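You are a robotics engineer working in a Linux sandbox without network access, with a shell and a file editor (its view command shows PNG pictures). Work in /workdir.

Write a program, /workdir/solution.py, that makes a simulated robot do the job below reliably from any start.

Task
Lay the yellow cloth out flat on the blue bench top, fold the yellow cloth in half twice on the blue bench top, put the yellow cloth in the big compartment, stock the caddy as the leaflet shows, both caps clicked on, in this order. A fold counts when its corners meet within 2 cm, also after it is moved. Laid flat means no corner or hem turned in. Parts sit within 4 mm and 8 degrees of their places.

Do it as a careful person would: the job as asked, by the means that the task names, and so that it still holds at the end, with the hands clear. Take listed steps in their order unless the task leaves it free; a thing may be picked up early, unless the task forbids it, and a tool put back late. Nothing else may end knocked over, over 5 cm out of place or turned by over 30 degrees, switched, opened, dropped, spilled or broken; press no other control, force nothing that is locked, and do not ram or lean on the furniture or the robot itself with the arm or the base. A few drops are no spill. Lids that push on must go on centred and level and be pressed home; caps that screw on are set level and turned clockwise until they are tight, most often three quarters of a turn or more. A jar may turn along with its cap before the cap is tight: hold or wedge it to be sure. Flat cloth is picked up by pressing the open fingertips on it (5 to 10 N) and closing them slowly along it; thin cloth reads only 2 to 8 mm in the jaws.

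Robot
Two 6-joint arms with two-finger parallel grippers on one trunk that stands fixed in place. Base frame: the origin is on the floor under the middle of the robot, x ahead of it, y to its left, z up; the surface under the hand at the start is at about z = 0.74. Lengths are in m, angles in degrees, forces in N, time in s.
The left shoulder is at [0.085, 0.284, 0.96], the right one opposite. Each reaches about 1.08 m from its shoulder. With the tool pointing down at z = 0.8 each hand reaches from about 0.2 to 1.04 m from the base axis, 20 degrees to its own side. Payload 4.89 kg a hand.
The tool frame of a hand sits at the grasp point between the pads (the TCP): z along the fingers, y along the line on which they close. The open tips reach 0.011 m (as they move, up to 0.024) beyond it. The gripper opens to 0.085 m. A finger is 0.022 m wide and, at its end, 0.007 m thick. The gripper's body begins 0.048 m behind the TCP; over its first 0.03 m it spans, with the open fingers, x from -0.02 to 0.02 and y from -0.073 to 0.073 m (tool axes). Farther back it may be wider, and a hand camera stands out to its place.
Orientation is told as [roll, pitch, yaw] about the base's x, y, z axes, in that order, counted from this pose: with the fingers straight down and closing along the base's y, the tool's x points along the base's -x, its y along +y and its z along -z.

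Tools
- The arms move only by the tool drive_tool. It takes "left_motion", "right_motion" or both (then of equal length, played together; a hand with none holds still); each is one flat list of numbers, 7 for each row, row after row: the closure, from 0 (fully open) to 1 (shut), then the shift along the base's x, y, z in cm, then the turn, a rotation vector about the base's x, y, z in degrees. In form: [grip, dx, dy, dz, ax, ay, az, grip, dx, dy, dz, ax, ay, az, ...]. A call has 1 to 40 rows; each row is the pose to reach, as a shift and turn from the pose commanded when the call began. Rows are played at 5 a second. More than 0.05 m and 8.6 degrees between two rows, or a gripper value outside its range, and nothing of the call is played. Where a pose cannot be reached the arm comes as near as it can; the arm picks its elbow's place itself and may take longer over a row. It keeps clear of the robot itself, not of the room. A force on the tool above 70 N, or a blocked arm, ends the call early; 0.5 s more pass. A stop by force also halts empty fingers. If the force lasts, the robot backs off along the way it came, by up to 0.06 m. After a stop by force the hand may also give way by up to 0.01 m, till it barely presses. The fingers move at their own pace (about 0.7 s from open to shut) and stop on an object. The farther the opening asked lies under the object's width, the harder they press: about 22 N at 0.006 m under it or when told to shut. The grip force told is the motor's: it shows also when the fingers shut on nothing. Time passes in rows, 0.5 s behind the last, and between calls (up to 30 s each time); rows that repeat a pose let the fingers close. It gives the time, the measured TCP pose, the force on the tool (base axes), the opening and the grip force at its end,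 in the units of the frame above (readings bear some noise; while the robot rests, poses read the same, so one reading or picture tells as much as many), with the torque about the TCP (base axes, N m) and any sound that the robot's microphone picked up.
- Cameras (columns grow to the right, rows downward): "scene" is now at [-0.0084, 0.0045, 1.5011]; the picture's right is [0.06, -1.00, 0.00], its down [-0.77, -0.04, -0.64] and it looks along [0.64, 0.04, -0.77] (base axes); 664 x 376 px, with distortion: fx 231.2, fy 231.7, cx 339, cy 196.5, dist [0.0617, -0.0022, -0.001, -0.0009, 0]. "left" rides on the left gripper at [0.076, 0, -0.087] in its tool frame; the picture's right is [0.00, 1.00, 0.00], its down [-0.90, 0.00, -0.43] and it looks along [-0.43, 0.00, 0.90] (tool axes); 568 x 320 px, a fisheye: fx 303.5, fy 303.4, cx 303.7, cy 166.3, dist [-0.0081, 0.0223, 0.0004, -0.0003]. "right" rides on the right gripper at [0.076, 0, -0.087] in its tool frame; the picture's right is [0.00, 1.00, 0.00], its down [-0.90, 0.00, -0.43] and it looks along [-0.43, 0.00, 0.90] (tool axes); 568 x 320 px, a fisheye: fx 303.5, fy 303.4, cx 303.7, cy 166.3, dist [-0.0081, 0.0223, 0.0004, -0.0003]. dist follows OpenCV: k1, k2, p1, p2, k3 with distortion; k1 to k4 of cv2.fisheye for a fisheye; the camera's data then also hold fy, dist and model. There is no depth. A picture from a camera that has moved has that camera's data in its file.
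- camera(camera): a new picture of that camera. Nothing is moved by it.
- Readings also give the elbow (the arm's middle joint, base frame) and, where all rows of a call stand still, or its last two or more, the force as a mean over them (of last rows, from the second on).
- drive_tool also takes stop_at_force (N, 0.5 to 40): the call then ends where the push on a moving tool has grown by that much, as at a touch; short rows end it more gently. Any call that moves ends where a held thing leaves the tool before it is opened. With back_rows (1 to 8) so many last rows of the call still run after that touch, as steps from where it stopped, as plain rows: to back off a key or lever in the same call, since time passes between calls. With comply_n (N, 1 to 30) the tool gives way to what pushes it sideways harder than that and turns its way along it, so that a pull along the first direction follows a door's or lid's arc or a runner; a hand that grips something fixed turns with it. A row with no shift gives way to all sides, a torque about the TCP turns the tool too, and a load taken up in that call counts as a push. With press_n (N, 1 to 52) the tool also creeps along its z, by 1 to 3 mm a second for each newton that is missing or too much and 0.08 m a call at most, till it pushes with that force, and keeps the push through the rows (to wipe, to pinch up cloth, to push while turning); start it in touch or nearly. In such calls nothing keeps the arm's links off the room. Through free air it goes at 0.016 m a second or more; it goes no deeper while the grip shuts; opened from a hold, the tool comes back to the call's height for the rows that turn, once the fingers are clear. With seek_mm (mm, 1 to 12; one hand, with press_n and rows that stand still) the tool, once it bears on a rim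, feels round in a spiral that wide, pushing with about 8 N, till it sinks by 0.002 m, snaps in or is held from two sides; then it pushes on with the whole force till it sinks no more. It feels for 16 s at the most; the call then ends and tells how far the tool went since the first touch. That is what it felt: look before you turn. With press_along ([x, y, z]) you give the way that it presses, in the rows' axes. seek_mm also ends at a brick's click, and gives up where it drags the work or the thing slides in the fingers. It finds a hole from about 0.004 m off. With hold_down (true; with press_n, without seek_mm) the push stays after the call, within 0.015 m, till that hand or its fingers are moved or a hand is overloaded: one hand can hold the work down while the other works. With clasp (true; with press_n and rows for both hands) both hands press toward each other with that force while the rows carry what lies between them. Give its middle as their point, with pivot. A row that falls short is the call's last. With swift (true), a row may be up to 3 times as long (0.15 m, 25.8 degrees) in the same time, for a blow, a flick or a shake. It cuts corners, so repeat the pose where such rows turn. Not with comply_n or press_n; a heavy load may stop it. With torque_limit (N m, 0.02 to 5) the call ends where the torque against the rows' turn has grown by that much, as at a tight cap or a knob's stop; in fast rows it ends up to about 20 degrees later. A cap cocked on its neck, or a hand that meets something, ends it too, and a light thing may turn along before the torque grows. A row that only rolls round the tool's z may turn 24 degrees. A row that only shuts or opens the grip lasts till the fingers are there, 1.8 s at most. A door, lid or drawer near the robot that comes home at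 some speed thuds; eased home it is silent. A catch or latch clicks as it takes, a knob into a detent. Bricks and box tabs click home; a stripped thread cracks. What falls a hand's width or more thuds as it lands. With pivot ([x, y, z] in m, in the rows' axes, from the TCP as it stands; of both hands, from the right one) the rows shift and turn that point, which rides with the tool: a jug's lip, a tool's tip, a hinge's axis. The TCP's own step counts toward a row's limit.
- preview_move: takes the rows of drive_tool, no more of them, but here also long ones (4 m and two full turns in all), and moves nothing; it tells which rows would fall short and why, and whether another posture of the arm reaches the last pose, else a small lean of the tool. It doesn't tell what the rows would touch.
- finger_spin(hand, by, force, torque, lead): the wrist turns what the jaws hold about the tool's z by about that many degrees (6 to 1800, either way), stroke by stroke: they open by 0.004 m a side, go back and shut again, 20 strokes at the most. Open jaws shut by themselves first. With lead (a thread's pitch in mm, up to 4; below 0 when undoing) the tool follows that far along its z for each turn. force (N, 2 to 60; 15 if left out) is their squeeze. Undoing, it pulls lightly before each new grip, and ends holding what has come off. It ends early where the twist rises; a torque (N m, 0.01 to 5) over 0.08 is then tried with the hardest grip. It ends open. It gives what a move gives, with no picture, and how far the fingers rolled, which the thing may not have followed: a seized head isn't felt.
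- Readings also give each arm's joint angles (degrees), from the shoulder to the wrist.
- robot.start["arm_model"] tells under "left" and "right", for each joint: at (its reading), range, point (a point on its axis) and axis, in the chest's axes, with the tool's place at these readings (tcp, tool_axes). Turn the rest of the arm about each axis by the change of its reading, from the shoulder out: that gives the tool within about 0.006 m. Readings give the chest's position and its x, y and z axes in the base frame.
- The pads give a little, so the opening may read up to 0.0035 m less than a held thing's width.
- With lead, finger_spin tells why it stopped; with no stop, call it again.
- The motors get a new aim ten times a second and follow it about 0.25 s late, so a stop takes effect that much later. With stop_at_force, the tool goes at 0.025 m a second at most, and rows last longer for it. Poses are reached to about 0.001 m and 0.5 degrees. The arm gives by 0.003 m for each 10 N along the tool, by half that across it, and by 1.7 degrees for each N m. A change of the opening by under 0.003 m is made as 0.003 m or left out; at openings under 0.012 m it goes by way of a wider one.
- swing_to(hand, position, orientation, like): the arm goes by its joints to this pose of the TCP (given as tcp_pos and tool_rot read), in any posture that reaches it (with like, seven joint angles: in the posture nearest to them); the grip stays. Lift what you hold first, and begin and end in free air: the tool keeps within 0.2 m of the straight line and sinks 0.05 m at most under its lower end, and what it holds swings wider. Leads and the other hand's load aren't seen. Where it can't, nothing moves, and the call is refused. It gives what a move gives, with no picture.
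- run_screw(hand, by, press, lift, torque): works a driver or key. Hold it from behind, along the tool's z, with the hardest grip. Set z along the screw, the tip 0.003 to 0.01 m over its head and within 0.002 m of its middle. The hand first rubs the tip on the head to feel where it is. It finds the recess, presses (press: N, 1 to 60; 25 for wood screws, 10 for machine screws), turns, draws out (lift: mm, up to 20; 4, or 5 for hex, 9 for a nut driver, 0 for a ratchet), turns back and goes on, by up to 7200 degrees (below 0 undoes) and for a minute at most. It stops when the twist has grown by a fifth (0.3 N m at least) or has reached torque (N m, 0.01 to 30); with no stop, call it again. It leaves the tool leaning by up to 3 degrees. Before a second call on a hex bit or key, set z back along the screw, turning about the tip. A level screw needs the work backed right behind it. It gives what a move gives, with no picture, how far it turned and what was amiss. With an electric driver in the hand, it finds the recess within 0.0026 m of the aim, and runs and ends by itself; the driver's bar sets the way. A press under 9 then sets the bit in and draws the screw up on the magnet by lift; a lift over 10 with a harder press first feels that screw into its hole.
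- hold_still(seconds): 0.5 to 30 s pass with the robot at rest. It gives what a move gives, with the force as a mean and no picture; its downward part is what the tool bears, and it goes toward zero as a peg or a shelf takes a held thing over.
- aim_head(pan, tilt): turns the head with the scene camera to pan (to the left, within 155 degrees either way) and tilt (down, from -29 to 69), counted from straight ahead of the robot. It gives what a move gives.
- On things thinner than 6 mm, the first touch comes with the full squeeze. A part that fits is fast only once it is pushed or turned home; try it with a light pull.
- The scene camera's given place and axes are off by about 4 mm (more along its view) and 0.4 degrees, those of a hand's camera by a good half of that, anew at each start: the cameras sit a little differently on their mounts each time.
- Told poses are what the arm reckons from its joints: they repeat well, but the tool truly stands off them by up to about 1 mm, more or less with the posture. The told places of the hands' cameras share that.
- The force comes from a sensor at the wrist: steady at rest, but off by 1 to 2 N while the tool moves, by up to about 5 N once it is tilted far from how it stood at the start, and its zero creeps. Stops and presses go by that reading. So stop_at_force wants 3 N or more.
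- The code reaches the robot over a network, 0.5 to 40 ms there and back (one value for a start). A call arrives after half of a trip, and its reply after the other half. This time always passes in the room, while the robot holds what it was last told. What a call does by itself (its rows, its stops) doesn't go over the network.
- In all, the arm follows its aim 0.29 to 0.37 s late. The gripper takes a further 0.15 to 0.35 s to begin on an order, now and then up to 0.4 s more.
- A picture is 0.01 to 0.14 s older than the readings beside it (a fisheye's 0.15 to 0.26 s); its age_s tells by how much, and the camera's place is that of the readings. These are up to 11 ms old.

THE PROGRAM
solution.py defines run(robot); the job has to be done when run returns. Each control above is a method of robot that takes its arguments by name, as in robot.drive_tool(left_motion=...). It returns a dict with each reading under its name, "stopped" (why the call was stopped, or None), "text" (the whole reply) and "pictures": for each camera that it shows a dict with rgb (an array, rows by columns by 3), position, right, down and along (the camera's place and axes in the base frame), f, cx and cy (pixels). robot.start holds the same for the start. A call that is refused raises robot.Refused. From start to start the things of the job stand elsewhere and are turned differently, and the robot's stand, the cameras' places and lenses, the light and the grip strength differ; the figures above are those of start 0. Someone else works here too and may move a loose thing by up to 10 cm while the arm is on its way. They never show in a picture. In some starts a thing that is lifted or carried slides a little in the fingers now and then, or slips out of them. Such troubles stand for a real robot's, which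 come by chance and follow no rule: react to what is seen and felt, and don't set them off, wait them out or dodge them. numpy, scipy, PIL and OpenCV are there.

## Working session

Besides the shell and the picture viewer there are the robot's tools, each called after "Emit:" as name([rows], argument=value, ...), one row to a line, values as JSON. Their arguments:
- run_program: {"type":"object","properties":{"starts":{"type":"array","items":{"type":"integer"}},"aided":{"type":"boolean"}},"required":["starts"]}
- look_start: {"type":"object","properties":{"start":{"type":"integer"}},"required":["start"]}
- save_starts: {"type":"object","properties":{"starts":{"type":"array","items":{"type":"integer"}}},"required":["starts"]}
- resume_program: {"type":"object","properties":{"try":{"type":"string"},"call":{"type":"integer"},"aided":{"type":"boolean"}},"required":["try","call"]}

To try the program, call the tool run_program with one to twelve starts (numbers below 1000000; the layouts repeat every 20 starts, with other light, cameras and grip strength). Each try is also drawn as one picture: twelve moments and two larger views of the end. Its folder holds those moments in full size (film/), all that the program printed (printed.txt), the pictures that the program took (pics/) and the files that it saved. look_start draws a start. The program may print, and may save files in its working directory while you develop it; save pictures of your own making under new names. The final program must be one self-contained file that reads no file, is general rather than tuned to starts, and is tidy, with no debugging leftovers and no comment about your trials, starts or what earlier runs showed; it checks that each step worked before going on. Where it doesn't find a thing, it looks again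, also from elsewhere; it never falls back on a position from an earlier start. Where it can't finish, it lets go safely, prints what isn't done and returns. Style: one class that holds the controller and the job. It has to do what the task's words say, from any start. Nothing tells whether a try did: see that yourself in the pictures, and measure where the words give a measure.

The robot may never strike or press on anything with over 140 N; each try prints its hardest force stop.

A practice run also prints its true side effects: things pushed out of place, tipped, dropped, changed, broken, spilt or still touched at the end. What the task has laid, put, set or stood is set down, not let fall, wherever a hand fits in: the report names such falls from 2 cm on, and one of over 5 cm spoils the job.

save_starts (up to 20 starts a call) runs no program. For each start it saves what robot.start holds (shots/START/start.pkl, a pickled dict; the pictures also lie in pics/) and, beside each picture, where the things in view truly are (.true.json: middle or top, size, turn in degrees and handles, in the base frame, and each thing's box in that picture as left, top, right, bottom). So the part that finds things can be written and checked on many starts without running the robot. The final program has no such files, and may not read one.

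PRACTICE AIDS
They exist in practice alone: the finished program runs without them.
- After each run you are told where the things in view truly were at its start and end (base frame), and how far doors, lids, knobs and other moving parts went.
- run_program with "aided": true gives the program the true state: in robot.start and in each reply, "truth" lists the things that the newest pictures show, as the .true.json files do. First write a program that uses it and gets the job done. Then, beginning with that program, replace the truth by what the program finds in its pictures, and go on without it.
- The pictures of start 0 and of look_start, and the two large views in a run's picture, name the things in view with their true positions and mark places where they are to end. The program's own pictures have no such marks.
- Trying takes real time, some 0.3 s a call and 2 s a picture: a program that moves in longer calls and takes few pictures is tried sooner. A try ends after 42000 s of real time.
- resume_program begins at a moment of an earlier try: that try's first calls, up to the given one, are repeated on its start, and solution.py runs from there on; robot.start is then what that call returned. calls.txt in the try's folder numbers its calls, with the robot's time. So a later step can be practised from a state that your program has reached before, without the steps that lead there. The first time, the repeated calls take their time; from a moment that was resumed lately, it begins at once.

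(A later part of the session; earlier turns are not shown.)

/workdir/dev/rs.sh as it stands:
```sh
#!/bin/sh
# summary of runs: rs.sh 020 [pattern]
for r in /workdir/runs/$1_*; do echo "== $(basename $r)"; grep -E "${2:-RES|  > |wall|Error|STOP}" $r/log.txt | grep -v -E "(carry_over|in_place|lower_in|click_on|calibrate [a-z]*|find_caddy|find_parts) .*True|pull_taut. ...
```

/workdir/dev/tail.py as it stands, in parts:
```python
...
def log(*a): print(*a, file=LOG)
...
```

Emit:
run_program(starts=[40,41,42,43,44,46,47,48,49,53,55,57], aided=true)

```text
start 40: the program ran to its end; ended at 431 s after 189 calls; force stops 0; side effects: none; picture: runs/021_start40/film.png
truly, at the start (base frame, m): yellow cloth middle [0.639, -0.17, 0.762], its own corners [[0.54, -0.207, 0.741], [0.647, -0.199, 0.741], [0.723, -0.066, 0.741], [0.604, -0.197, 0.79]], 19% lying open; blue bench top top [0.78, 0.32, 0.74], turned -90.0 degrees; big compartment top [0.646, 0.291, 0.748], turned -91.0 degrees; cleaning caddy middle [0.645, 0.232, 0.756], turned -91.0 degrees; spray bottle middle [0.468, 0.353, 0.794], turned -90.0 degrees; dust puffer middle [0.468, 0.292, 0.8], turned -90.0 degrees; gel pot middle [0.468, 0.104, 0.766], turned -90.0 degrees; key brush middle [0.41, 0.153, 0.781], turned -115.0 degrees; swab tube middle [0.481, 0.238, 0.783], turned 47.0 degrees; spray cap middle [0.447, 0.406, 0.756], turned -69.0 degrees; swab tube cap middle [0.468, 0.157, 0.752], turned -90.0 degrees; caddy leaflet middle [0.9, 0.328, 0.873], turned -95.0 degrees; stock tray middle [0.468, 0.25, 0.746], turned -90.0 degrees
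truly, at the end (base frame, m): yellow cloth middle [0.602, -0.148, 0.742], its own corners [[0.464, 0.01, 0.741], [0.75, -0.021, 0.753], [0.736, -0.305, 0.747], [0.446, -0.282, 0.746]], 100% lying open; blue bench top top [0.78, 0.32, 0.74], turned -90.0 degrees; big compartment top [0.646, 0.291, 0.748], turned -91.0 degrees; cleaning caddy middle [0.645, 0.232, 0.756], turned -91.0 degrees; spray bottle middle [0.468, 0.353, 0.794], turned -90.0 degrees; dust puffer middle [0.468, 0.292, 0.8], turned -90.0 degrees; gel pot middle [0.468, 0.104, 0.766], turned -90.0 degrees; key brush middle [0.41, 0.153, 0.781], turned -115.0 degrees; swab tube middle [0.481, 0.238, 0.783], turned 47.0 degrees; spray cap middle [0.447, 0.406, 0.756], turned -69.0 degrees; swab tube cap middle [0.468, 0.157, 0.752], turned -90.0 degrees; caddy leaflet middle [0.9, 0.328, 0.873], turned -95.0 degrees; stock tray middle [0.468, 0.25, 0.746], turned -90.0 degrees

start 41: the program ran to its end; ended at 226 s after 105 calls; force stops 0; side effects: care cloth on the floor; picture: runs/021_start41/film.png
truly, at the start (base frame, m): yellow cloth middle [0.573, -0.243, 0.757], its own corners [[0.462, -0.228, 0.746], [0.578, -0.243, 0.741], [0.663, -0.16, 0.741], [0.511, -0.279, 0.757]], 21% lying open; blue bench top top [0.68, 0.17, 0.74], turned -90.0 degrees; big compartment top [0.558, 0.165, 0.748], turned -93.0 degrees; cleaning caddy middle [0.555, 0.106, 0.756], turned -93.0 degrees; spray bottle middle [0.383, 0.207, 0.794], turned -90.0 degrees; dust puffer middle [0.383, 0.146, 0.8], turned -90.0 degrees; gel pot middle [0.384, -0.042, 0.766], turned -90.0 degrees; key brush middle [0.397, 0.297, 0.781], turned -106.0 degrees; swab tube middle [0.31,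 0.146, 0.779], turned -87.0 degrees; spray cap middle [0.31, 0.221, 0.752], turned -40.0 degrees; swab tube cap middle [0.396, 0.033, 0.752], turned 115.0 degrees; caddy leaflet middle [0.837, 0.198, 0.873], turned -73.0 degrees; stock tray middle [0.384, 0.103, 0.746], turned -90.0 degrees
truly, at the end (base frame, m): blue bench top top [0.68, 0.17, 0.74], turned -90.0 degrees; big compartment top [0.558, 0.165, 0.748], turned -93.0 degrees; cleaning caddy middle [0.555, 0.106, 0.756], turned -93.0 degrees; spray bottle middle [0.383, 0.207, 0.794], turned -90.0 degrees; dust puffer middle [0.383, 0.146, 0.8], turned -90.0 degrees; gel pot middle [0.384, -0.042, 0.766], turned -90.0 degrees; key brush middle [0.397, 0.297, 0.781], turned -106.0 degrees; swab tube middle [0.31, 0.146, 0.779], turned -87.0 degrees; spray cap middle [0.31, 0.221, 0.752], turned -40.0 degrees; swab tube cap middle [0.396, 0.033, 0.752], turned 115.0 degrees; caddy leaflet middle [0.837, 0.198, 0.873], turned -73.0 degrees

start 42: the program ran to its end; ended at 334 s after 153 calls; force stops 0; side effects: none; picture: runs/021_start42/film.png
truly, at the start (base frame, m): yellow cloth middle [0.731, -0.175, 0.762], its own corners [[0.637, -0.234, 0.741], [0.739, -0.191, 0.741], [0.779, -0.057, 0.742], [0.727, -0.229, 0.741]], 20% lying open; blue bench top top [0.83, 0.27, 0.74], turned -90.0 degrees; big compartment top [0.703, 0.259, 0.748], turned -90.0 degrees; cleaning caddy middle [0.703, 0.2, 0.756], turned -90.0 degrees; spray bottle middle [0.518, 0.303, 0.794], turned -90.0 degrees; dust puffer middle [0.518, 0.242, 0.8], turned -90.0 degrees; gel pot middle [0.518, 0.054, 0.766], turned -90.0 degrees; key brush middle [0.569, 0.424, 0.752], turned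 151.0 degrees; swab tube middle [0.459, 0.2, 0.779], turned -178.0 degrees; spray cap middle [0.494, 0.394, 0.752], turned -82.0 degrees; swab tube cap middle [0.496, 0.16, 0.752], turned -179.0 degrees; caddy leaflet middle [0.926, 0.273, 0.873], turned -90.0 degrees; stock tray middle [0.518, 0.2, 0.746], turned -90.0 degrees
truly, at the end (base frame, m): yellow cloth middle [0.7, 0.282, 0.759], its own corners [[0.637, 0.204, 0.749], [0.608, 0.285, 0.761], [0.658, 0.244, 0.751], [0.633, 0.212, 0.749]], 28% lying open; blue bench top top [0.83, 0.27, 0.74], turned -90.0 degrees; big compartment top [0.703, 0.259, 0.748], turned -90.0 degrees; cleaning caddy middle [0.703, 0.2, 0.756], turned -90.0 degrees; spray bottle middle [0.518, 0.303, 0.794], turned -90.0 degrees; dust puffer middle [0.518, 0.242, 0.8], turned -90.0 degrees; gel pot middle [0.518, 0.054, 0.766], turned -90.0 degrees; key brush middle [0.569, 0.424, 0.752], turned 151.0 degrees; swab tube middle [0.459, 0.2, 0.779], turned -178.0 degrees; spray cap middle [0.494, 0.394, 0.752], turned -82.0 degrees; swab tube cap middle [0.496, 0.16, 0.752], turned -179.0 degrees; caddy leaflet middle [0.926, 0.273, 0.873], turned -90.0 degrees; stock tray middle [0.518, 0.2, 0.746], turned -90.0 degrees

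start 43: the program ran to its end; ended at 284 s after 132 calls; force stops 0; side effects: none; picture: runs/021_start43/film.png
truly, at the start (base frame, m): yellow cloth middle [0.514, -0.145, 0.759], its own corners [[0.399, -0.161, 0.741], [0.497, -0.142, 0.741], [0.591, -0.063, 0.741], [0.504, -0.207, 0.764]], 20% lying open; blue bench top top [0.68, 0.27, 0.74], turned -90.0 degrees; big compartment top [0.546, 0.278, 0.748], turned -92.0 degrees; cleaning caddy middle [0.544, 0.219, 0.756], turned -92.0 degrees; spray bottle middle [0.341, 0.397, 0.79], turned -166.0 degrees; dust puffer middle [0.35, 0.241, 0.8], turned -92.0 degrees; gel pot middle [0.344, 0.053, 0.766], turned -92.0 degrees; key brush middle [0.348, 0.189, 0.785], turned -92.0 degrees; swab tube middle [0.347, 0.147, 0.783], turned -92.0 degrees; spray cap middle [0.354, 0.349, 0.756], turned -92.0 degrees; swab tube cap middle [0.346, 0.106, 0.752], turned -92.0 degrees; caddy leaflet middle [0.777, 0.234, 0.873], turned -86.0 degrees
truly, at the end (base frame, m): yellow cloth middle [0.554, 0.275, 0.754], its own corners [[0.482, 0.206, 0.756], [0.471, 0.222, 0.757], [0.499, 0.218, 0.749], [0.514, 0.217, 0.753]], 26% lying open; blue bench top top [0.68, 0.27, 0.74], turned -90.0 degrees; big compartment top [0.546, 0.278, 0.748], turned -92.0 degrees; cleaning caddy middle [0.544, 0.219, 0.756], turned -92.0 degrees; spray bottle middle [0.341, 0.397, 0.79], turned -166.0 degrees; dust puffer middle [0.35, 0.241, 0.8], turned -92.0 degrees; gel pot middle [0.344, 0.053, 0.766], turned -92.0 degrees; key brush middle [0.348, 0.189, 0.785], turned -92.0 degrees; swab tube middle [0.347, 0.147, 0.783], turned -92.0 degrees; spray cap middle [0.354, 0.349, 0.756], turned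 -92.0 degrees; swab tube cap middle [0.346, 0.106, 0.752], turned -92.0 degrees; caddy leaflet middle [0.777, 0.234, 0.873], turned -86.0 degrees; stock tray middle [0.349, 0.199, 0.746], turned -92.0 degrees; orange staff t-shirt middle [0.677, 0.897, 0.788], its own corners (two of the hem, then the upper outer ends) [[0.686, 0.803, 0.748], [0.658, 0.907, 0.746], [0.807, 0.817, 0.756], [0.618, 0.828, 0.745]], the middle of its top edge [0.71, 1.008, 0.748], 12% lying open; wash basket middle [0.7, 0.905, 0.775], turned -90.0 degrees

start 44: the program ran to its end; ended at 358 s after 154 calls; force stops 0; side effects: care cloth on the floor; picture: runs/021_start44/film.png
truly, at the start (base frame, m): yellow cloth middle [0.591, -0.251, 0.76], its own corners [[0.5, -0.308, 0.741], [0.6, -0.264, 0.741], [0.653, -0.13, 0.743], [0.588, -0.314, 0.741]], 21% lying open; blue bench top top [0.73, 0.17, 0.74], turned -90.0 degrees; big compartment top [0.615, 0.149, 0.748], turned -95.0 degrees; cleaning caddy middle [0.609, 0.09, 0.756], turned -95.0 degrees; spray bottle middle [0.406, 0.206, 0.794], turned 85.0 degrees; dust puffer middle [0.418, 0.142, 0.8], turned -90.0 degrees; gel pot middle [0.418, -0.046, 0.766], turned -90.0 degrees; key brush middle [0.361, 0.064, 0.781], turned -87.0 degrees; swab tube middle [0.434, 0.082, 0.783], turned -13.0 degrees; spray cap middle [0.361, 0.135, 0.752], turned -90.0 degrees; swab tube cap middle [0.418, 0.007, 0.752], turned -90.0 degrees; caddy leaflet middle [0.869, 0.153, 0.873], turned -88.0 degrees; stock tray middle [0.418, 0.1, 0.746], turned -90.0 degrees
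truly, at the end (base frame, m): yellow cloth middle [0.273, -0.215, 0.011], its own corners [[0.288, -0.279, 0.032], [0.312, -0.062, 0.001], [0.395, -0.16, 0.01], [0.213, -0.34, 0.001]], 39% lying open; blue bench top top [0.73, 0.17, 0.74], turned -90.0 degrees; big compartment top [0.615, 0.149, 0.748], turned -95.0 degrees; cleaning caddy middle [0.609, 0.09, 0.756], turned -95.0 degrees; spray bottle middle [0.406, 0.206, 0.794], turned 85.0 degrees; dust puffer middle [0.418, 0.142, 0.8], turned -90.0 degrees; gel pot middle [0.418, -0.046, 0.766], turned -90.0 degrees; key brush middle [0.361, 0.064, 0.781], turned -87.0 degrees; swab tube middle [0.434, 0.082, 0.783], turned -13.0 degrees; spray cap middle [0.361, 0.135, 0.752], turned -90.0 degrees; swab tube cap middle [0.418, 0.007, 0.752], turned -90.0 degrees; caddy leaflet middle [0.869, 0.153, 0.873], turned -88.0 degrees

start 46: the program ran to its end; ended at 274 s after 132 calls; force stops 0; side effects: none; picture: runs/021_start46/film.png
truly, at the start (base frame, m): yellow cloth middle [0.535, -0.118, 0.761], its own corners [[0.434, -0.134, 0.741], [0.541, -0.131, 0.741], [0.609, -0.034, 0.765], [0.488, -0.17, 0.741]], 21% lying open; blue bench top top [0.73, 0.27, 0.74], turned -90.0 degrees; big compartment top [0.622, 0.241, 0.748], turned -99.0 degrees; cleaning caddy middle [0.613, 0.183, 0.756], turned -99.0 degrees; spray bottle middle [0.439, 0.3, 0.794], turned -107.0 degrees; dust puffer middle [0.418, 0.242, 0.8], turned -90.0 degrees; gel pot middle [0.418, 0.054, 0.766], turned -90.0 degrees; key brush middle [0.36, 0.118, 0.781], turned 38.0 degrees; swab tube middle [0.418, 0.148, 0.783], turned -90.0 degrees; spray cap middle [0.418, 0.35, 0.756], turned -90.0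 degrees; swab tube cap middle [0.418, 0.107, 0.752], turned -90.0 degrees; stock tray middle [0.418, 0.2, 0.746], turned -90.0 degrees; caddy leaflet middle [0.886, 0.183, 0.873], turned -82.0 degrees
truly, at the end (base frame, m): yellow cloth middle [0.626, 0.248, 0.755], its own corners [[0.552, 0.174, 0.749], [0.531, 0.229, 0.749], [0.526, 0.243, 0.761], [0.553, 0.182, 0.753]], 30% lying open; blue bench top top [0.73, 0.27, 0.74], turned -90.0 degrees; big compartment top [0.622, 0.241, 0.748], turned -99.0 degrees; cleaning caddy middle [0.613, 0.183, 0.756], turned -99.0 degrees; spray bottle middle [0.439, 0.3, 0.794], turned -107.0 degrees; dust puffer middle [0.418, 0.242, 0.8], turned -90.0 degrees; gel pot middle [0.418, 0.054, 0.766], turned -90.0 degrees; key brush middle [0.36, 0.118, 0.781], turned 38.0 degrees; swab tube middle [0.418, 0.148, 0.783], turned -90.0 degrees; spray cap middle [0.418, 0.35, 0.756], turned -90.0 degrees; swab tube cap middle [0.418, 0.107, 0.752], turned -90.0 degrees; caddy leaflet middle [0.886, 0.183, 0.873], turned -82.0 degrees; stock tray middle [0.418, 0.2, 0.746], turned -90.0 degrees; orange staff t-shirt middle [0.727, 0.897, 0.788], its own corners (two of the hem, then the upper outer ends) [[0.736, 0.803, 0.748], [0.708, 0.907, 0.746], [0.857, 0.817, 0.756], [0.668, 0.828, 0.745]], the middle of its top edge [0.76, 1.008, 0.748], 12% lying open

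start 47: the program ran to its end; ended at 401 s after 186 calls; force stops 0; side effects: none; picture: runs/021_start47/film.png
truly, at the start (base frame, m): yellow cloth middle [0.619, -0.31, 0.76], its own corners [[0.517, -0.328, 0.741], [0.61, -0.303, 0.741], [0.72, -0.212, 0.741], [0.568, -0.352, 0.767]], 19% lying open; blue bench top top [0.78, 0.17, 0.74], turned -90.0 degrees; big compartment top [0.639, 0.164, 0.748], turned -86.0 degrees; cleaning caddy middle [0.644, 0.105, 0.756], turned -86.0 degrees; spray bottle middle [0.404, 0.121, 0.79], turned -128.0 degrees; dust puffer middle [0.468, 0.142, 0.8], turned -90.0 degrees; gel pot middle [0.468, -0.046, 0.766], turned -90.0 degrees; key brush middle [0.474, 0.072, 0.785], turned 29.0 degrees; swab tube middle [0.455, 0.195, 0.783], turned -55.0 degrees; spray cap middle [0.425, 0.293, 0.752], turned 72.0 degrees; swab tube cap middle [0.468, 0.007, 0.752], turned -90.0 degrees; caddy leaflet middle [0.906, 0.078, 0.873], turned -85.0 degrees; stock tray middle [0.468, 0.1, 0.746], turned -90.0 degrees
truly, at the end (base frame, m): yellow cloth middle [0.642, 0.155, 0.753], its own corners [[0.573, 0.08, 0.764], [0.578, 0.083, 0.749], [0.593, 0.074, 0.749], [0.589, 0.077, 0.763]], 27% lying open; blue bench top top [0.78, 0.17, 0.74], turned -90.0 degrees; big compartment top [0.639, 0.164, 0.748], turned -86.0 degrees; cleaning caddy middle [0.644, 0.105, 0.756], turned -86.0 degrees; spray bottle middle [0.404, 0.121, 0.79], turned -128.0 degrees; dust puffer middle [0.468, 0.142, 0.8], turned -90.0 degrees; gel pot middle [0.468, -0.046, 0.766], turned -90.0 degrees; key brush middle [0.474, 0.072, 0.785], turned 29.0 degrees; swab tube middle [0.455, 0.195, 0.783], turned -55.0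 degrees; spray cap middle [0.425, 0.293, 0.752], turned 72.0 degrees; swab tube cap middle [0.468, 0.007, 0.752], turned -90.0 degrees; caddy leaflet middle [0.906, 0.078, 0.873], turned -85.0 degrees; stock tray middle [0.468, 0.1, 0.746], turned -90.0 degrees

start 48: the program ran to its end; ended at 423 s after 179 calls; force stops 0; side effects: none; picture: runs/021_start48/film.png
truly, at the start (base frame, m): yellow cloth middle [0.631, -0.196, 0.758], its own corners [[0.513, -0.215, 0.741], [0.633, -0.214, 0.741], [0.679, -0.105, 0.747], [0.627, -0.276, 0.741]], 25% lying open; blue bench top top [0.78, 0.17, 0.74], turned -90.0 degrees; big compartment top [0.658, 0.175, 0.748], turned -92.0 degrees; cleaning caddy middle [0.656, 0.116, 0.756], turned -92.0 degrees; spray bottle middle [0.406, 0.23, 0.79], turned -16.0 degrees; dust puffer middle [0.468, 0.142, 0.8], turned -90.0 degrees; gel pot middle [0.468, -0.046, 0.766], turned -90.0 degrees; key brush middle [0.468, 0.09, 0.785], turned -90.0 degrees; swab tube middle [0.457, 0.038, 0.783], turned 77.0 degrees; spray cap middle [0.474, 0.292, 0.752], turned 72.0 degrees; swab tube cap middle [0.41, 0.026, 0.748], turned -4.0 degrees; stock tray middle [0.468, 0.1, 0.746], turned -90.0 degrees
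truly, at the end (base frame, m): yellow cloth middle [0.579, -0.335, 0.748], its own corners [[0.479, -0.365, 0.743], [0.698, -0.426, 0.741], [0.671, -0.228, 0.741], [0.437, -0.226, 0.741]], 69% lying open; blue bench top top [0.78, 0.17, 0.74], turned -90.0 degrees; big compartment top [0.658, 0.175, 0.748], turned -92.0 degrees; cleaning caddy middle [0.656, 0.116, 0.756], turned -92.0 degrees; spray bottle middle [0.406, 0.23, 0.79], turned -16.0 degrees; dust puffer middle [0.468, 0.142, 0.8], turned -90.0 degrees; gel pot middle [0.468, -0.046, 0.766], turned -90.0 degrees; key brush middle [0.468, 0.09, 0.785], turned -90.0 degrees; swab tube middle [0.457, 0.038, 0.783], turned 77.0 degrees; spray cap middle [0.474, 0.292, 0.752], turned 72.0 degrees; swab tube cap middle [0.41, 0.026, 0.748], turned -4.0 degrees; stock tray middle [0.468, 0.1, 0.746], turned -90.0 degrees

start 49: the program ran to its end; ended at 236 s after 116 calls; force stops 0; side effects: none; picture: runs/021_start49/film.png
truly, at the start (base frame, m): yellow cloth middle [0.649, -0.271, 0.76], its own corners [[0.552, -0.319, 0.741], [0.653, -0.288, 0.741], [0.723, -0.155, 0.742], [0.653, -0.343, 0.741]], 26% lying open; blue bench top top [0.78, 0.17, 0.74], turned -90.0 degrees; big compartment top [0.657, 0.171, 0.748], turned -86.0 degrees; cleaning caddy middle [0.661, 0.112, 0.756], turned -86.0 degrees; spray bottle middle [0.468, 0.203, 0.794], turned -90.0 degrees; dust puffer middle [0.468, 0.142, 0.8], turned -90.0 degrees; gel pot middle [0.484, 0.011, 0.766], turned 110.0 degrees; key brush middle [0.484, -0.053, 0.785], turned -100.0 degrees; swab tube middle [0.402, 0.056, 0.779], turned -36.0 degrees; spray cap middle [0.468, 0.25, 0.756], turned -90.0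 degrees; swab tube cap middle [0.41, 0.173, 0.748], turned 110.0 degrees; stock tray middle [0.468, 0.1, 0.746], turned -90.0 degrees; caddy leaflet middle [0.928, 0.123, 0.873], turned -93.0 degrees
truly, at the end (base frame, m): yellow cloth middle [0.656, 0.166, 0.753], its own corners [[0.59, 0.089, 0.763], [0.589, 0.096, 0.75], [0.593, 0.092, 0.749], [0.608, 0.09, 0.762]], 26% lying open; blue bench top top [0.78, 0.17, 0.74], turned -90.0 degrees; big compartment top [0.657, 0.171, 0.748], turned -86.0 degrees; cleaning caddy middle [0.661, 0.112, 0.756], turned -86.0 degrees; spray bottle middle [0.468, 0.203, 0.794], turned -90.0 degrees; dust puffer middle [0.468, 0.142, 0.8], turned -90.0 degrees; gel pot middle [0.484, 0.011, 0.766], turned 110.0 degrees; key brush middle [0.484, -0.053, 0.785], turned -100.0 degrees; swab tube middle [0.402, 0.056, 0.779], turned -36.0 degrees; spray cap middle [0.468, 0.25, 0.756], turned -90.0 degrees; swab tube cap middle [0.41, 0.173, 0.748], turned 110.0 degrees; caddy leaflet middle [0.928, 0.123, 0.873], turned -93.0 degrees; stock tray middle [0.468, 0.1, 0.746], turned -90.0 degrees

start 53: the program ran to its end; ended at 436 s after 183 calls; force stops 0; side effects: none; picture: runs/021_start53/film.png
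truly, at the start (base frame, m): yellow cloth middle [0.664, -0.112, 0.761], its own corners [[0.556, -0.128, 0.741], [0.665, -0.117, 0.741], [0.717, -0.023, 0.758], [0.618, -0.138, 0.777]], 21% lying open; blue bench top top [0.78, 0.32, 0.74], turned -90.0 degrees; big compartment top [0.649, 0.317, 0.748], turned -93.0 degrees; cleaning caddy middle [0.646, 0.258, 0.756], turned -93.0 degrees; spray bottle middle [0.471, 0.367, 0.794], turned -89.0 degrees; dust puffer middle [0.472, 0.306, 0.8], turned -89.0 degrees; gel pot middle [0.474, 0.118, 0.766], turned -89.0 degrees; key brush middle [0.472, 0.254, 0.785], turned -89.0 degrees; swab tube middle [0.473, 0.212, 0.783], turned -89.0 degrees; spray cap middle [0.41, 0.409, 0.752], turned -27.0 degrees; swab tube cap middle [0.524, 0.057, 0.748], turned -37.0 degrees; stock tray middle [0.472, 0.264, 0.746], turned -89.0 degrees; caddy leaflet middle [0.895, 0.347, 0.873], turned -85.0 degrees
truly, at the end (base frame, m): yellow cloth middle [0.567, -0.213, 0.746], its own corners [[0.67, -0.11, 0.741], [0.661, -0.317, 0.741], [0.465, -0.389, 0.741], [0.429, -0.102, 0.741]], 82% lying open; blue bench top top [0.78, 0.32, 0.74], turned -90.0 degrees; big compartment top [0.649, 0.317, 0.748], turned -93.0 degrees; cleaning caddy middle [0.646, 0.258, 0.756], turned -93.0 degrees; spray bottle middle [0.471, 0.367, 0.794], turned -89.0 degrees; dust puffer middle [0.472, 0.306, 0.8], turned -89.0 degrees; gel pot middle [0.474, 0.118, 0.766], turned -89.0 degrees; key brush middle [0.472, 0.254, 0.785], turned -89.0 degrees; swab tube middle [0.473, 0.212, 0.783], turned -89.0 degrees; spray cap middle [0.41, 0.409, 0.752], turned -27.0 degrees; swab tube cap middle [0.524, 0.057, 0.748], turned -37.0 degrees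; stock tray middle [0.472, 0.264, 0.746], turned -89.0 degrees

start 55: the program ran to its end; ended at 400 s after 184 calls; force stops 0; side effects: none; picture: runs/021_start55/film.png
truly, at the start (base frame, m): yellow cloth middle [0.636, -0.206, 0.761], its own corners [[0.523, -0.263, 0.741], [0.638, -0.221, 0.741], [0.702, -0.101, 0.741], [0.661, -0.268, 0.742]], 25% lying open; blue bench top top [0.83, 0.22, 0.74], turned -90.0 degrees; big compartment top [0.698, 0.199, 0.748], turned -81.0 degrees; cleaning caddy middle [0.707, 0.141, 0.756], turned -81.0 degrees; spray bottle middle [0.518, 0.253, 0.794], turned -90.0 degrees; dust puffer middle [0.518, 0.192, 0.8], turned -90.0 degrees; gel pot middle [0.518, 0.004, 0.766], turned -90.0 degrees; key brush middle [0.518, 0.14, 0.785], turned -90.0 degrees; swab tube middle [0.518, 0.098, 0.783], turned -90.0 degrees; spray cap middle [0.46, 0.263, 0.752], turned 27.0 degrees; swab tube cap middle [0.518, 0.057, 0.752], turned -90.0 degrees; stock tray middle [0.518, 0.15, 0.746], turned -90.0 degrees
truly, at the end (base frame, m): yellow cloth middle [0.595, -0.274, 0.742], its own corners [[0.457, -0.119, 0.748], [0.733, -0.151, 0.741], [0.732, -0.431, 0.745], [0.449, -0.405, 0.741]], 97% lying open; blue bench top top [0.83, 0.22, 0.74], turned -90.0 degrees; big compartment top [0.698, 0.199, 0.748], turned -81.0 degrees; cleaning caddy middle [0.707, 0.141, 0.756], turned -81.0 degrees; spray bottle middle [0.518, 0.253, 0.794], turned -90.0 degrees; dust puffer middle [0.518, 0.192, 0.8], turned -90.0 degrees; gel pot middle [0.518, 0.004, 0.766], turned -90.0 degrees; key brush middle [0.518, 0.14, 0.785], turned -90.0 degrees; swab tube middle [0.518, 0.098, 0.783], turned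 -90.0 degrees; spray cap middle [0.46, 0.263, 0.752], turned 27.0 degrees; swab tube cap middle [0.518, 0.057, 0.752], turned -90.0 degrees; stock tray middle [0.518, 0.15, 0.746], turned -90.0 degrees

start 57: the program ran to its end; ended at 465 s after 223 calls; force stops 0; side effects: none; picture: runs/021_start57/film.png
truly, at the start (base frame, m): yellow cloth middle [0.445, -0.169, 0.76], its own corners [[0.341, -0.201, 0.741], [0.446, -0.187, 0.741], [0.534, -0.067, 0.741], [0.445, -0.237, 0.741]], 24% lying open; blue bench top top [0.68, 0.27, 0.74], turned -90.0 degrees; big compartment top [0.568, 0.163, 0.748], turned 88.0 degrees; cleaning caddy middle [0.57, 0.222, 0.756], turned 88.0 degrees; spray bottle middle [0.304, 0.215, 0.79], turned -81.0 degrees; dust puffer middle [0.366, 0.289, 0.8], turned -107.0 degrees; gel pot middle [0.368, 0.054, 0.766], turned -90.0 degrees; key brush middle [0.336, 0.392, 0.781], turned -57.0 degrees; swab tube middle [0.368, 0.148, 0.783], turned -90.0 degrees; spray cap middle [0.368, 0.35, 0.756], turned -90.0 degrees; swab tube cap middle [0.427, 0.15, 0.748], turned 130.0 degrees; caddy leaflet middle [0.8, 0.25, 0.873], turned -89.0 degrees; stock tray middle [0.368, 0.2, 0.746], turned -90.0 degrees
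truly, at the end (base frame, m): yellow cloth middle [0.568, 0.179, 0.758], its own corners [[0.52, 0.11, 0.749], [0.495, 0.176, 0.767], [0.48, 0.152, 0.751], [0.535, 0.111, 0.764]], 27% lying open; blue bench top top [0.68, 0.27, 0.74], turned -90.0 degrees; big compartment top [0.568, 0.163, 0.748], turned 88.0 degrees; cleaning caddy middle [0.57, 0.222, 0.756], turned 88.0 degrees; spray bottle middle [0.304, 0.215, 0.79], turned -81.0 degrees; dust puffer middle [0.366, 0.289, 0.8], turned -107.0 degrees; gel pot middle [0.368, 0.054, 0.766], turned -90.0 degrees; key brush middle [0.336, 0.392, 0.781], turned -57.0 degrees; swab tube middle [0.368, 0.148, 0.783], turned -90.0 degrees; spray cap middle [0.368, 0.35, 0.756], turned -90.0 degrees; swab tube cap middle [0.427, 0.15, 0.748], turned 130.0 degrees; caddy leaflet middle [0.8, 0.25, 0.873], turned -89.0 degrees; stock tray middle [0.368, 0.2, 0.746], turned -90.0 degrees; orange staff t-shirt middle [0.677, 0.897, 0.788], its own corners (two of the hem, then the upper outer ends) [[0.686, 0.803, 0.748], [0.658, 0.907, 0.746], [0.807, 0.817, 0.756], [0.618, 0.828, 0.745]], the middle of its top edge [0.71, 1.008, 0.748], 12% lying open
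```

```bash
cd /workdir; S=160 python3 dev/sv.py 021 11; dev/rs.sh 021 'RES|wall|Error|choose_pair|released|shake' 130
```

```text
== 021_start40
P c2+28(-82) c0+23(17) near
P c3+20(-21) c0+29(-63) far
P c2+28(-49) c1+26(59) near
P c2+34(-40) c3+25(40) far
P c1+25(-93) c0+20(87) whole near
released [17 13 11] [16 10 4] [279 409 285 286 400 294] z[4 11 1 1] open 0.97
P c2+20(-88) c3+21(-88) whole far
released [24 5 8] [15 7 1] [288 411 270 284 383 280] z[2 11 8 1] open 0.96
P c0+21(1) c3+21(1) whole near
released [23 6 1] [28 7 7] [283 411 279 288 389 281] z[1 11 5 7] open 0.97
P c0+23(-91) c3+21(89) whole near
released [22 17 1] [22 16 9] [282 410 285 288 395 284] z[1 11 5 9] open 1.00
P c1+18(-90) c2+19(-90) whole far
released [20 2 15] [5 7 12] [283 410 294 271 391 286] z[1 15 12 6] open 0.97
RES flat False [288 416 293 284 401 291] z[1 13 7 6] open 1.00
wall 1609
== 021_start41
P c2+23(17) c0+30(6) near
P c2+23(-87) c3+21(9) far
P c1+31(-87) c2+44(45) far
P c0+24(-37) c1+40(70) far
RES flat False [253 314 205 120 100 108] z[-739 -739 -739 -739] open 0.45
wall 842
== 021_start42
P c2+74(-2) c3+19(52) far
P c1+27(-50) c0+15(66) near
P c2+24(43) c3+20(-63) far
P c1+19(-87) c0+20(-87) whole near
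released [15 10 1] [17 9 1] [293 413 284 283 405 296] z[1 1 3 1] open 0.97
RES flat True [298 420 295 295 416 295] z[1 1 3 1] open 0.98
RES True [4 298 292 296 290 13] z[2 1 2 1] open 0.52
RES True [76 44 10 33 75 45] z[1 14 10 1] open 0.29
RES True [87 45 9 65 78 41] z[9 21 11 9] open 0.28
wall 1309
== 021_start43
P c2+34(-68) c1+39(67) far
P c1+22(-44) c0+16(62) near
P c2+17(-94) c3+20(-94) whole far
released [22 5 1] [26 12 6] [296 407 293 279 410 287] z[1 1 1 6] open 0.97
RES flat True [292 418 297 295 414 293] z[1 1 1 5] open 0.98
RES True [5 297 296 294 293 5] z[3 1 10 12] open 0.50
RES True [6 11 37 6 36 36] z[6 2 1 1] open 0.26
RES True [19 22 34 29 43 16] z[16 17 9 13] open 0.26
wall 1135
== 021_start44
P c2+35(-71) c3+24(55) far
P c1+23(-37) c0+6(60) near
P c1+43(-87) c2+31(-16) far
P c0+32(-56) c1+19(15) near
P c0+27(-49) c1+28(92) near
P c3+37(38) c2+38(109) far
P c0+18(-50) c3+8(58) far
RES flat False [221 162 102 129 295 256] z[-708 -739 -730 -739] open 0.39
wall 1412
== 021_start46
P c2+43(-91) c3+22(23) near
P c1+20(-110) c0+26(-59) far
P c2+22(-89) c3+21(-89) whole near
released [19 14 1] [14 14 10] [296 414 285 287 407 292] z[7 1 1 10] open 0.98
RES flat True [294 418 295 293 415 295] z[7 1 1 7] open 0.99
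RES True [10 298 295 295 292 12] z[8 1 3 11] open 0.50
RES True [39 54 9 27 39 50] z[1 1 9 8] open 0.29
RES True [59 75 9 19 52 67] z[9 9 21 13] open 0.30
wall 1026
== 021_start47
P c2+26(-89) c0+29(12) near
P c2+32(-66) c3+22(-18) far
P c1+18(-48) c0+28(-109) near
P c2+25(-131) c3+33(-66) far
P c1+18(2) c2+17(2) whole far
released [15 14 1] [20 18 6] [284 414 290 290 395 280] z[1 1 6 3] open 0.97
P c0+18(-89) c3+24(-89) whole near
released [21 7 3] [16 18 4] [287 414 287 294 400 283] z[3 1 5 4] open 0.96
RES flat True [294 420 295 294 412 293] z[2 1 5 5] open 1.00
RES True [295 298 5 8 291 294] z[7 8 11 6] open 0.51
RES True [12 25 3 24 12 23] z[10 1 1 11] open 0.27
RES True [16 26 16 17 19 15] z[24 9 9 23] open 0.27
wall 1557
== 021_start48
P c2+36(-60) c3+22(55) near
P c3+19(-106) c1+75(114) far
P c1+6(-82) c2+28(-3) near
P c1+14(-44) c0+22(43) far
P c3+41(-88) c2+67(27) near
P c3+39(-81) c2+62(61) near
P c1+59(-93) c0+24(10) far
P c2+140(-0) c3+30(66) near
P c3+34(9) c0+75(-92) near
RES flat False [227 236 145 200 329 234] z[3 1 1 1] open 0.69
wall 1583
== 021_start49
P c2+28(-81) c3+25(59) far
P c0+21(-5) c3+13(-5) whole near
released [20 13 1] [0 24 8] [288 417 292 289 387 268] z[1 1 5 8] open 0.96
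RES flat True [296 423 299 287 409 294] z[1 1 5 5] open 1.00
RES True [295 304 12 12 287 296] z[6 2 5 13] open 0.50
RES True [16 15 20 10 28 19] z[12 1 1 13] open 0.27
RES True [15 15 18 6 23 20] z[23 10 9 22] open 0.26
wall 904
== 021_start53
P c0+38(9) c1+58(93) near
P c1+15(-131) c2+26(136) far
P c0+21(-104) c3+15(-24) near
P c0+54(-77) c3+17(25) near
P c2+30(-25) c3+73(-97) far
P c0+44(-21) c3+38(89) near
P c0+32(-34) c1+14(55) far
P c3+20(-32) c2+32(45) near
P c0+13(-0) c1+12(127) far
RES flat False [207 346 241 209 316 289] z[1 1 1 1] open 0.82
wall 1876
== 021_start55
P c2+28(-82) c0+59(-77) near
P c2+45(-77) c3+23(-37) far
P c0+25(49) c3+29(-53) near
P c1+24(46) c2+29(-37) far
P c0+20(-91) c3+21(-91) whole near
released [22 10 9] [10 8 1] [270 405 284 295 393 279] z[9 1 3 1] open 0.94
P c1+17(-90) c2+21(-90) whole far
released [9 4 1] [29 12 5] [276 409 293 289 388 269] z[5 1 5 1] open 0.94
P c0+20(-88) c3+18(-88) whole near
released [19 14 9] [16 10 1] [255 405 286 277 370 279] z[9 1 5 1] open 0.94
P c0+19(-90) c3+18(-90) whole near
released [18 10 9] [17 6 1] [259 406 282 281 366 272] z[9 1 5 1] open 0.95
P c0+19(-93) c3+19(-93) whole near
released [15 10 6] [22 13 1] [267 408 285 281 376 277] z[6 1 5 1] open 0.96
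RES flat False [278 416 286 280 381 284] z[8 1 5 1] open 0.97
wall 1516
== 021_start57
P c2+29(-88) c0+35(15) near
P c3+21(-23) c0+45(-29) far
P c3+21(-23) c0+25(-68) far
P c2+18(-91) c1+19(-91) whole near
released [18 8 4] [6 12 3] [274 414 294 292 397 287] z[3 3 4 1] open 0.97
P c3+22(-89) c0+19(-89) whole far
released [19 18 1] [22 14 7] [272 416 292 287 388 286] z[7 1 6 1] open 0.98
P c2+19(-2) c3+17(-2) whole far
released [20 13 11] [18 11 1] [280 414 287 285 395 292] z[4 1 11 1] open 0.98
P c1+23(-90) c0+21(-90) whole near
released [16 25 5] [17 11 2] [284 409 285 267 393 298] z[2 5 7 1] open 0.97
P c2+20(-87) c3+18(-87) whole far
released [19 13 12] [19 10 1] [292 412 287 281 404 293] z[5 1 12 1] open 0.98
RES flat True [291 418 296 288 411 297] z[4 1 6 1] open 1.00
RES True [34 300 295 276 270 8] z[13 9 1 1] open 0.50
RES True [80 63 33 37 77 75] z[6 29 5 13] open 0.29
RES True [73 58 21 33 76 70] z[9 27 11 24] open 0.27
wall 1707
```

View /workdir/tmp/a.png

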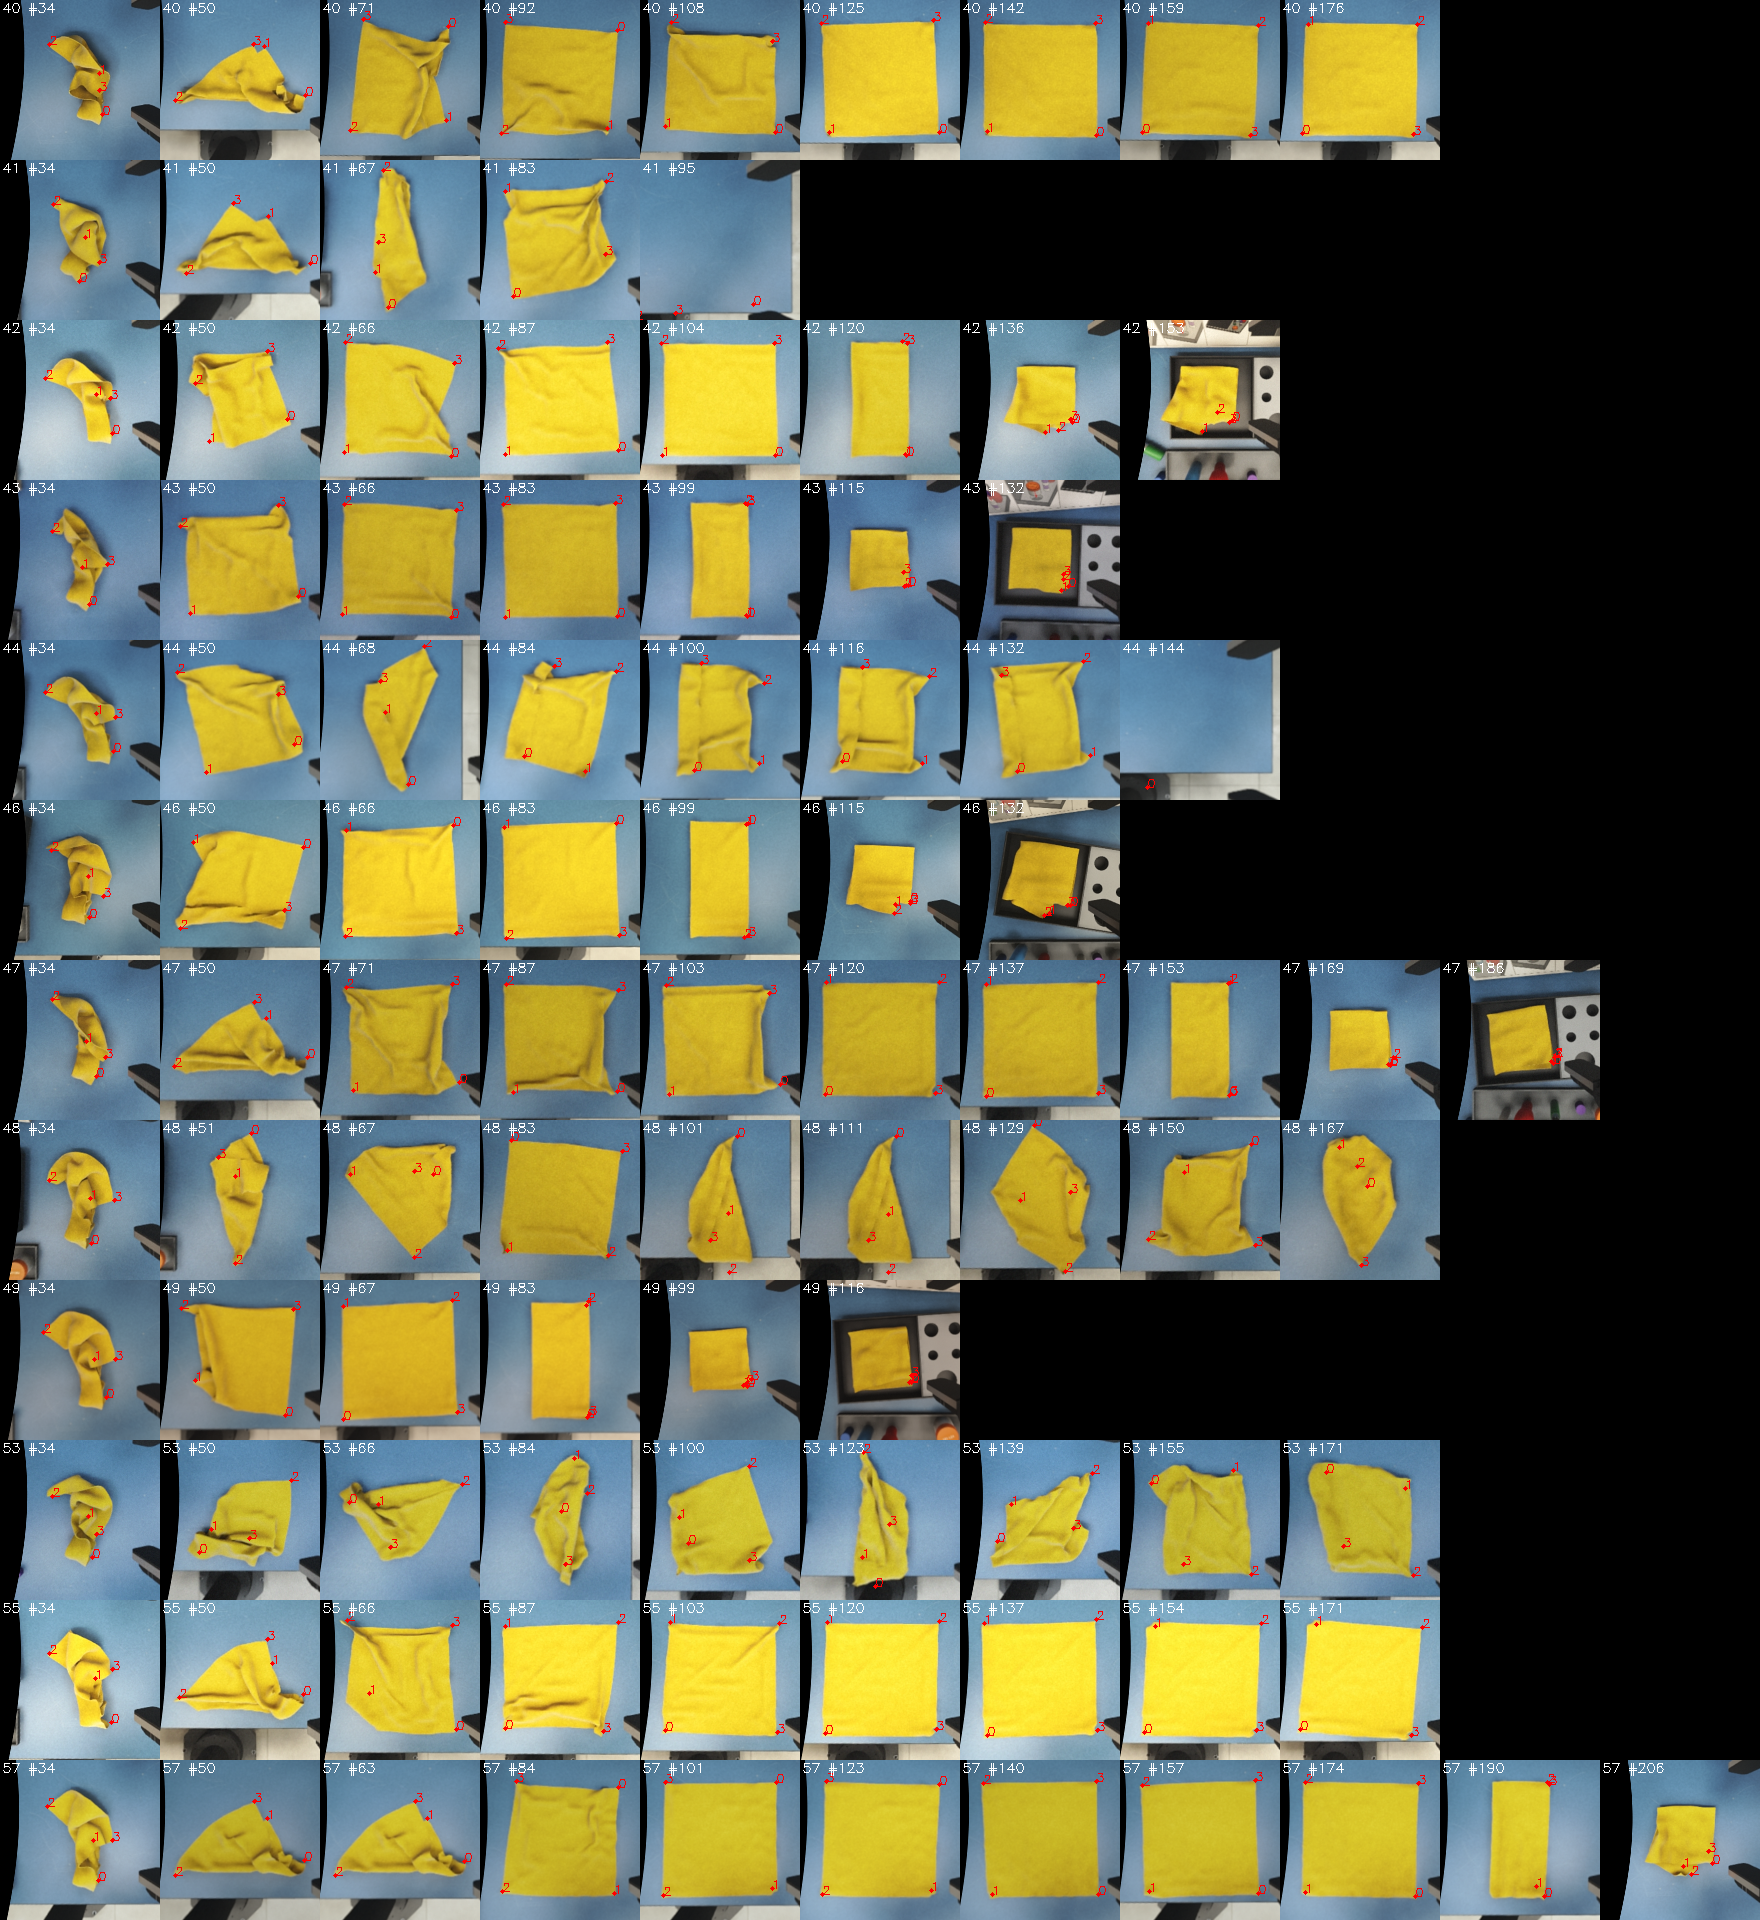

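```bash
cd /workdir
python3 - <<'E'
import glob,re
for d in sorted(glob.glob('/workdir/runs/021_*')):
    L=open(d+'/log.txt').read().split('\n'); out=[]
    for i,l in enumerate(L):
        if '> choose_pair' in l and 'whole' not in l:
            seg=[]
            for m in L[i+1:]:
                if 'survey_cloth ->' in m: break
                if m.startswith('#') and re.search(r'swing_cloth|pull_taut|lay_down',m):
                    g=re.findall(r'g([\d.]+)/(\d+)',m); F=re.findall(r'F\[([^\]]*)\]',m)
                    if len(g)==2: seg.append(m.split()[2][:2]+' '+'/'.join(x[0] for x in g)+(' F%.0f'%((float(F[1].split()[1])-float(F[0].split()[1]))/2) if 'pull' in m else '')+('!' if 'left the tool' in m else ''))
                if '> pull_taut' in m: seg.append(m.split()[-1])
                if '> pinch' in m: seg.append(' '.join(m.split()[-3:]))
            s=' | '.join(seg)
            if '0.0' in s or 'False' in s: print(d[-2:],l[18:60],s)
E
grep -h "pull_taut<" runs/021_*/log.txt | grep STOP | python3 -c "
import sys,re
print([round((float(F[1].split()[1])-float(F[0].split()[1]))/2) for F in (re.findall(r'F\[([^\]]*)\]',m) for m in sys.stdin)])"
```

```text
41  c2+23(-87) c3+21(9) far True 3.2 1.8 | sw 3.2/0.0! | sw 3.2/0.0 | la 3.2/0.0 | la 3.2/0.0
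44  c1+23(-37) c0+6(60) near True 1.8 2.8 | sw 1.8/2.8 | pu 0.0/2.8 F-1! | pu 0.0/2.8 F-1 | 0.256 | la 0.0/2.8 | la 0.0/2.8
48  c3+41(-88) c2+67(27) near False 40.0 40.0
48  c2+140(-0) c3+30(66) near True 6.3 2.2 | sw 0.0/2.2! | sw 0.0/2.2 | la 0.0/2.2 | la 0.0/2.2
53  c0+21(-104) c3+15(-24) near True 3.1 2.5 | sw 3.1/2.5 | pu 1.5/2.5 F-1 | pu 0.0/2.5 F-1 | 0.175 | la 0.0/2.5 | la 0.0/2.5
53  c2+30(-25) c3+73(-97) far True 2.8 2.5 | sw 2.8/2.5 | pu 2.8/0.0 F-1 | pu 2.8/0.0 F-1 | 0.186 | la 2.8/0.0 | la 2.8/0.0
57  c3+21(-23) c0+45(-29) far False 45.4 45.4
[1, 1, 0, 0, 1, 3, 1, 0, 1, 2, 2, 1, -1, 1, 2, 1, 2, 0, 2, 2, 1, 0, -1, 3, 2, 0, 2, 3, 3, 2, 1, 2, -1, 0, -1, 0, 0, 2, 3, 2, 3, 3, 6, 2, 2]
```

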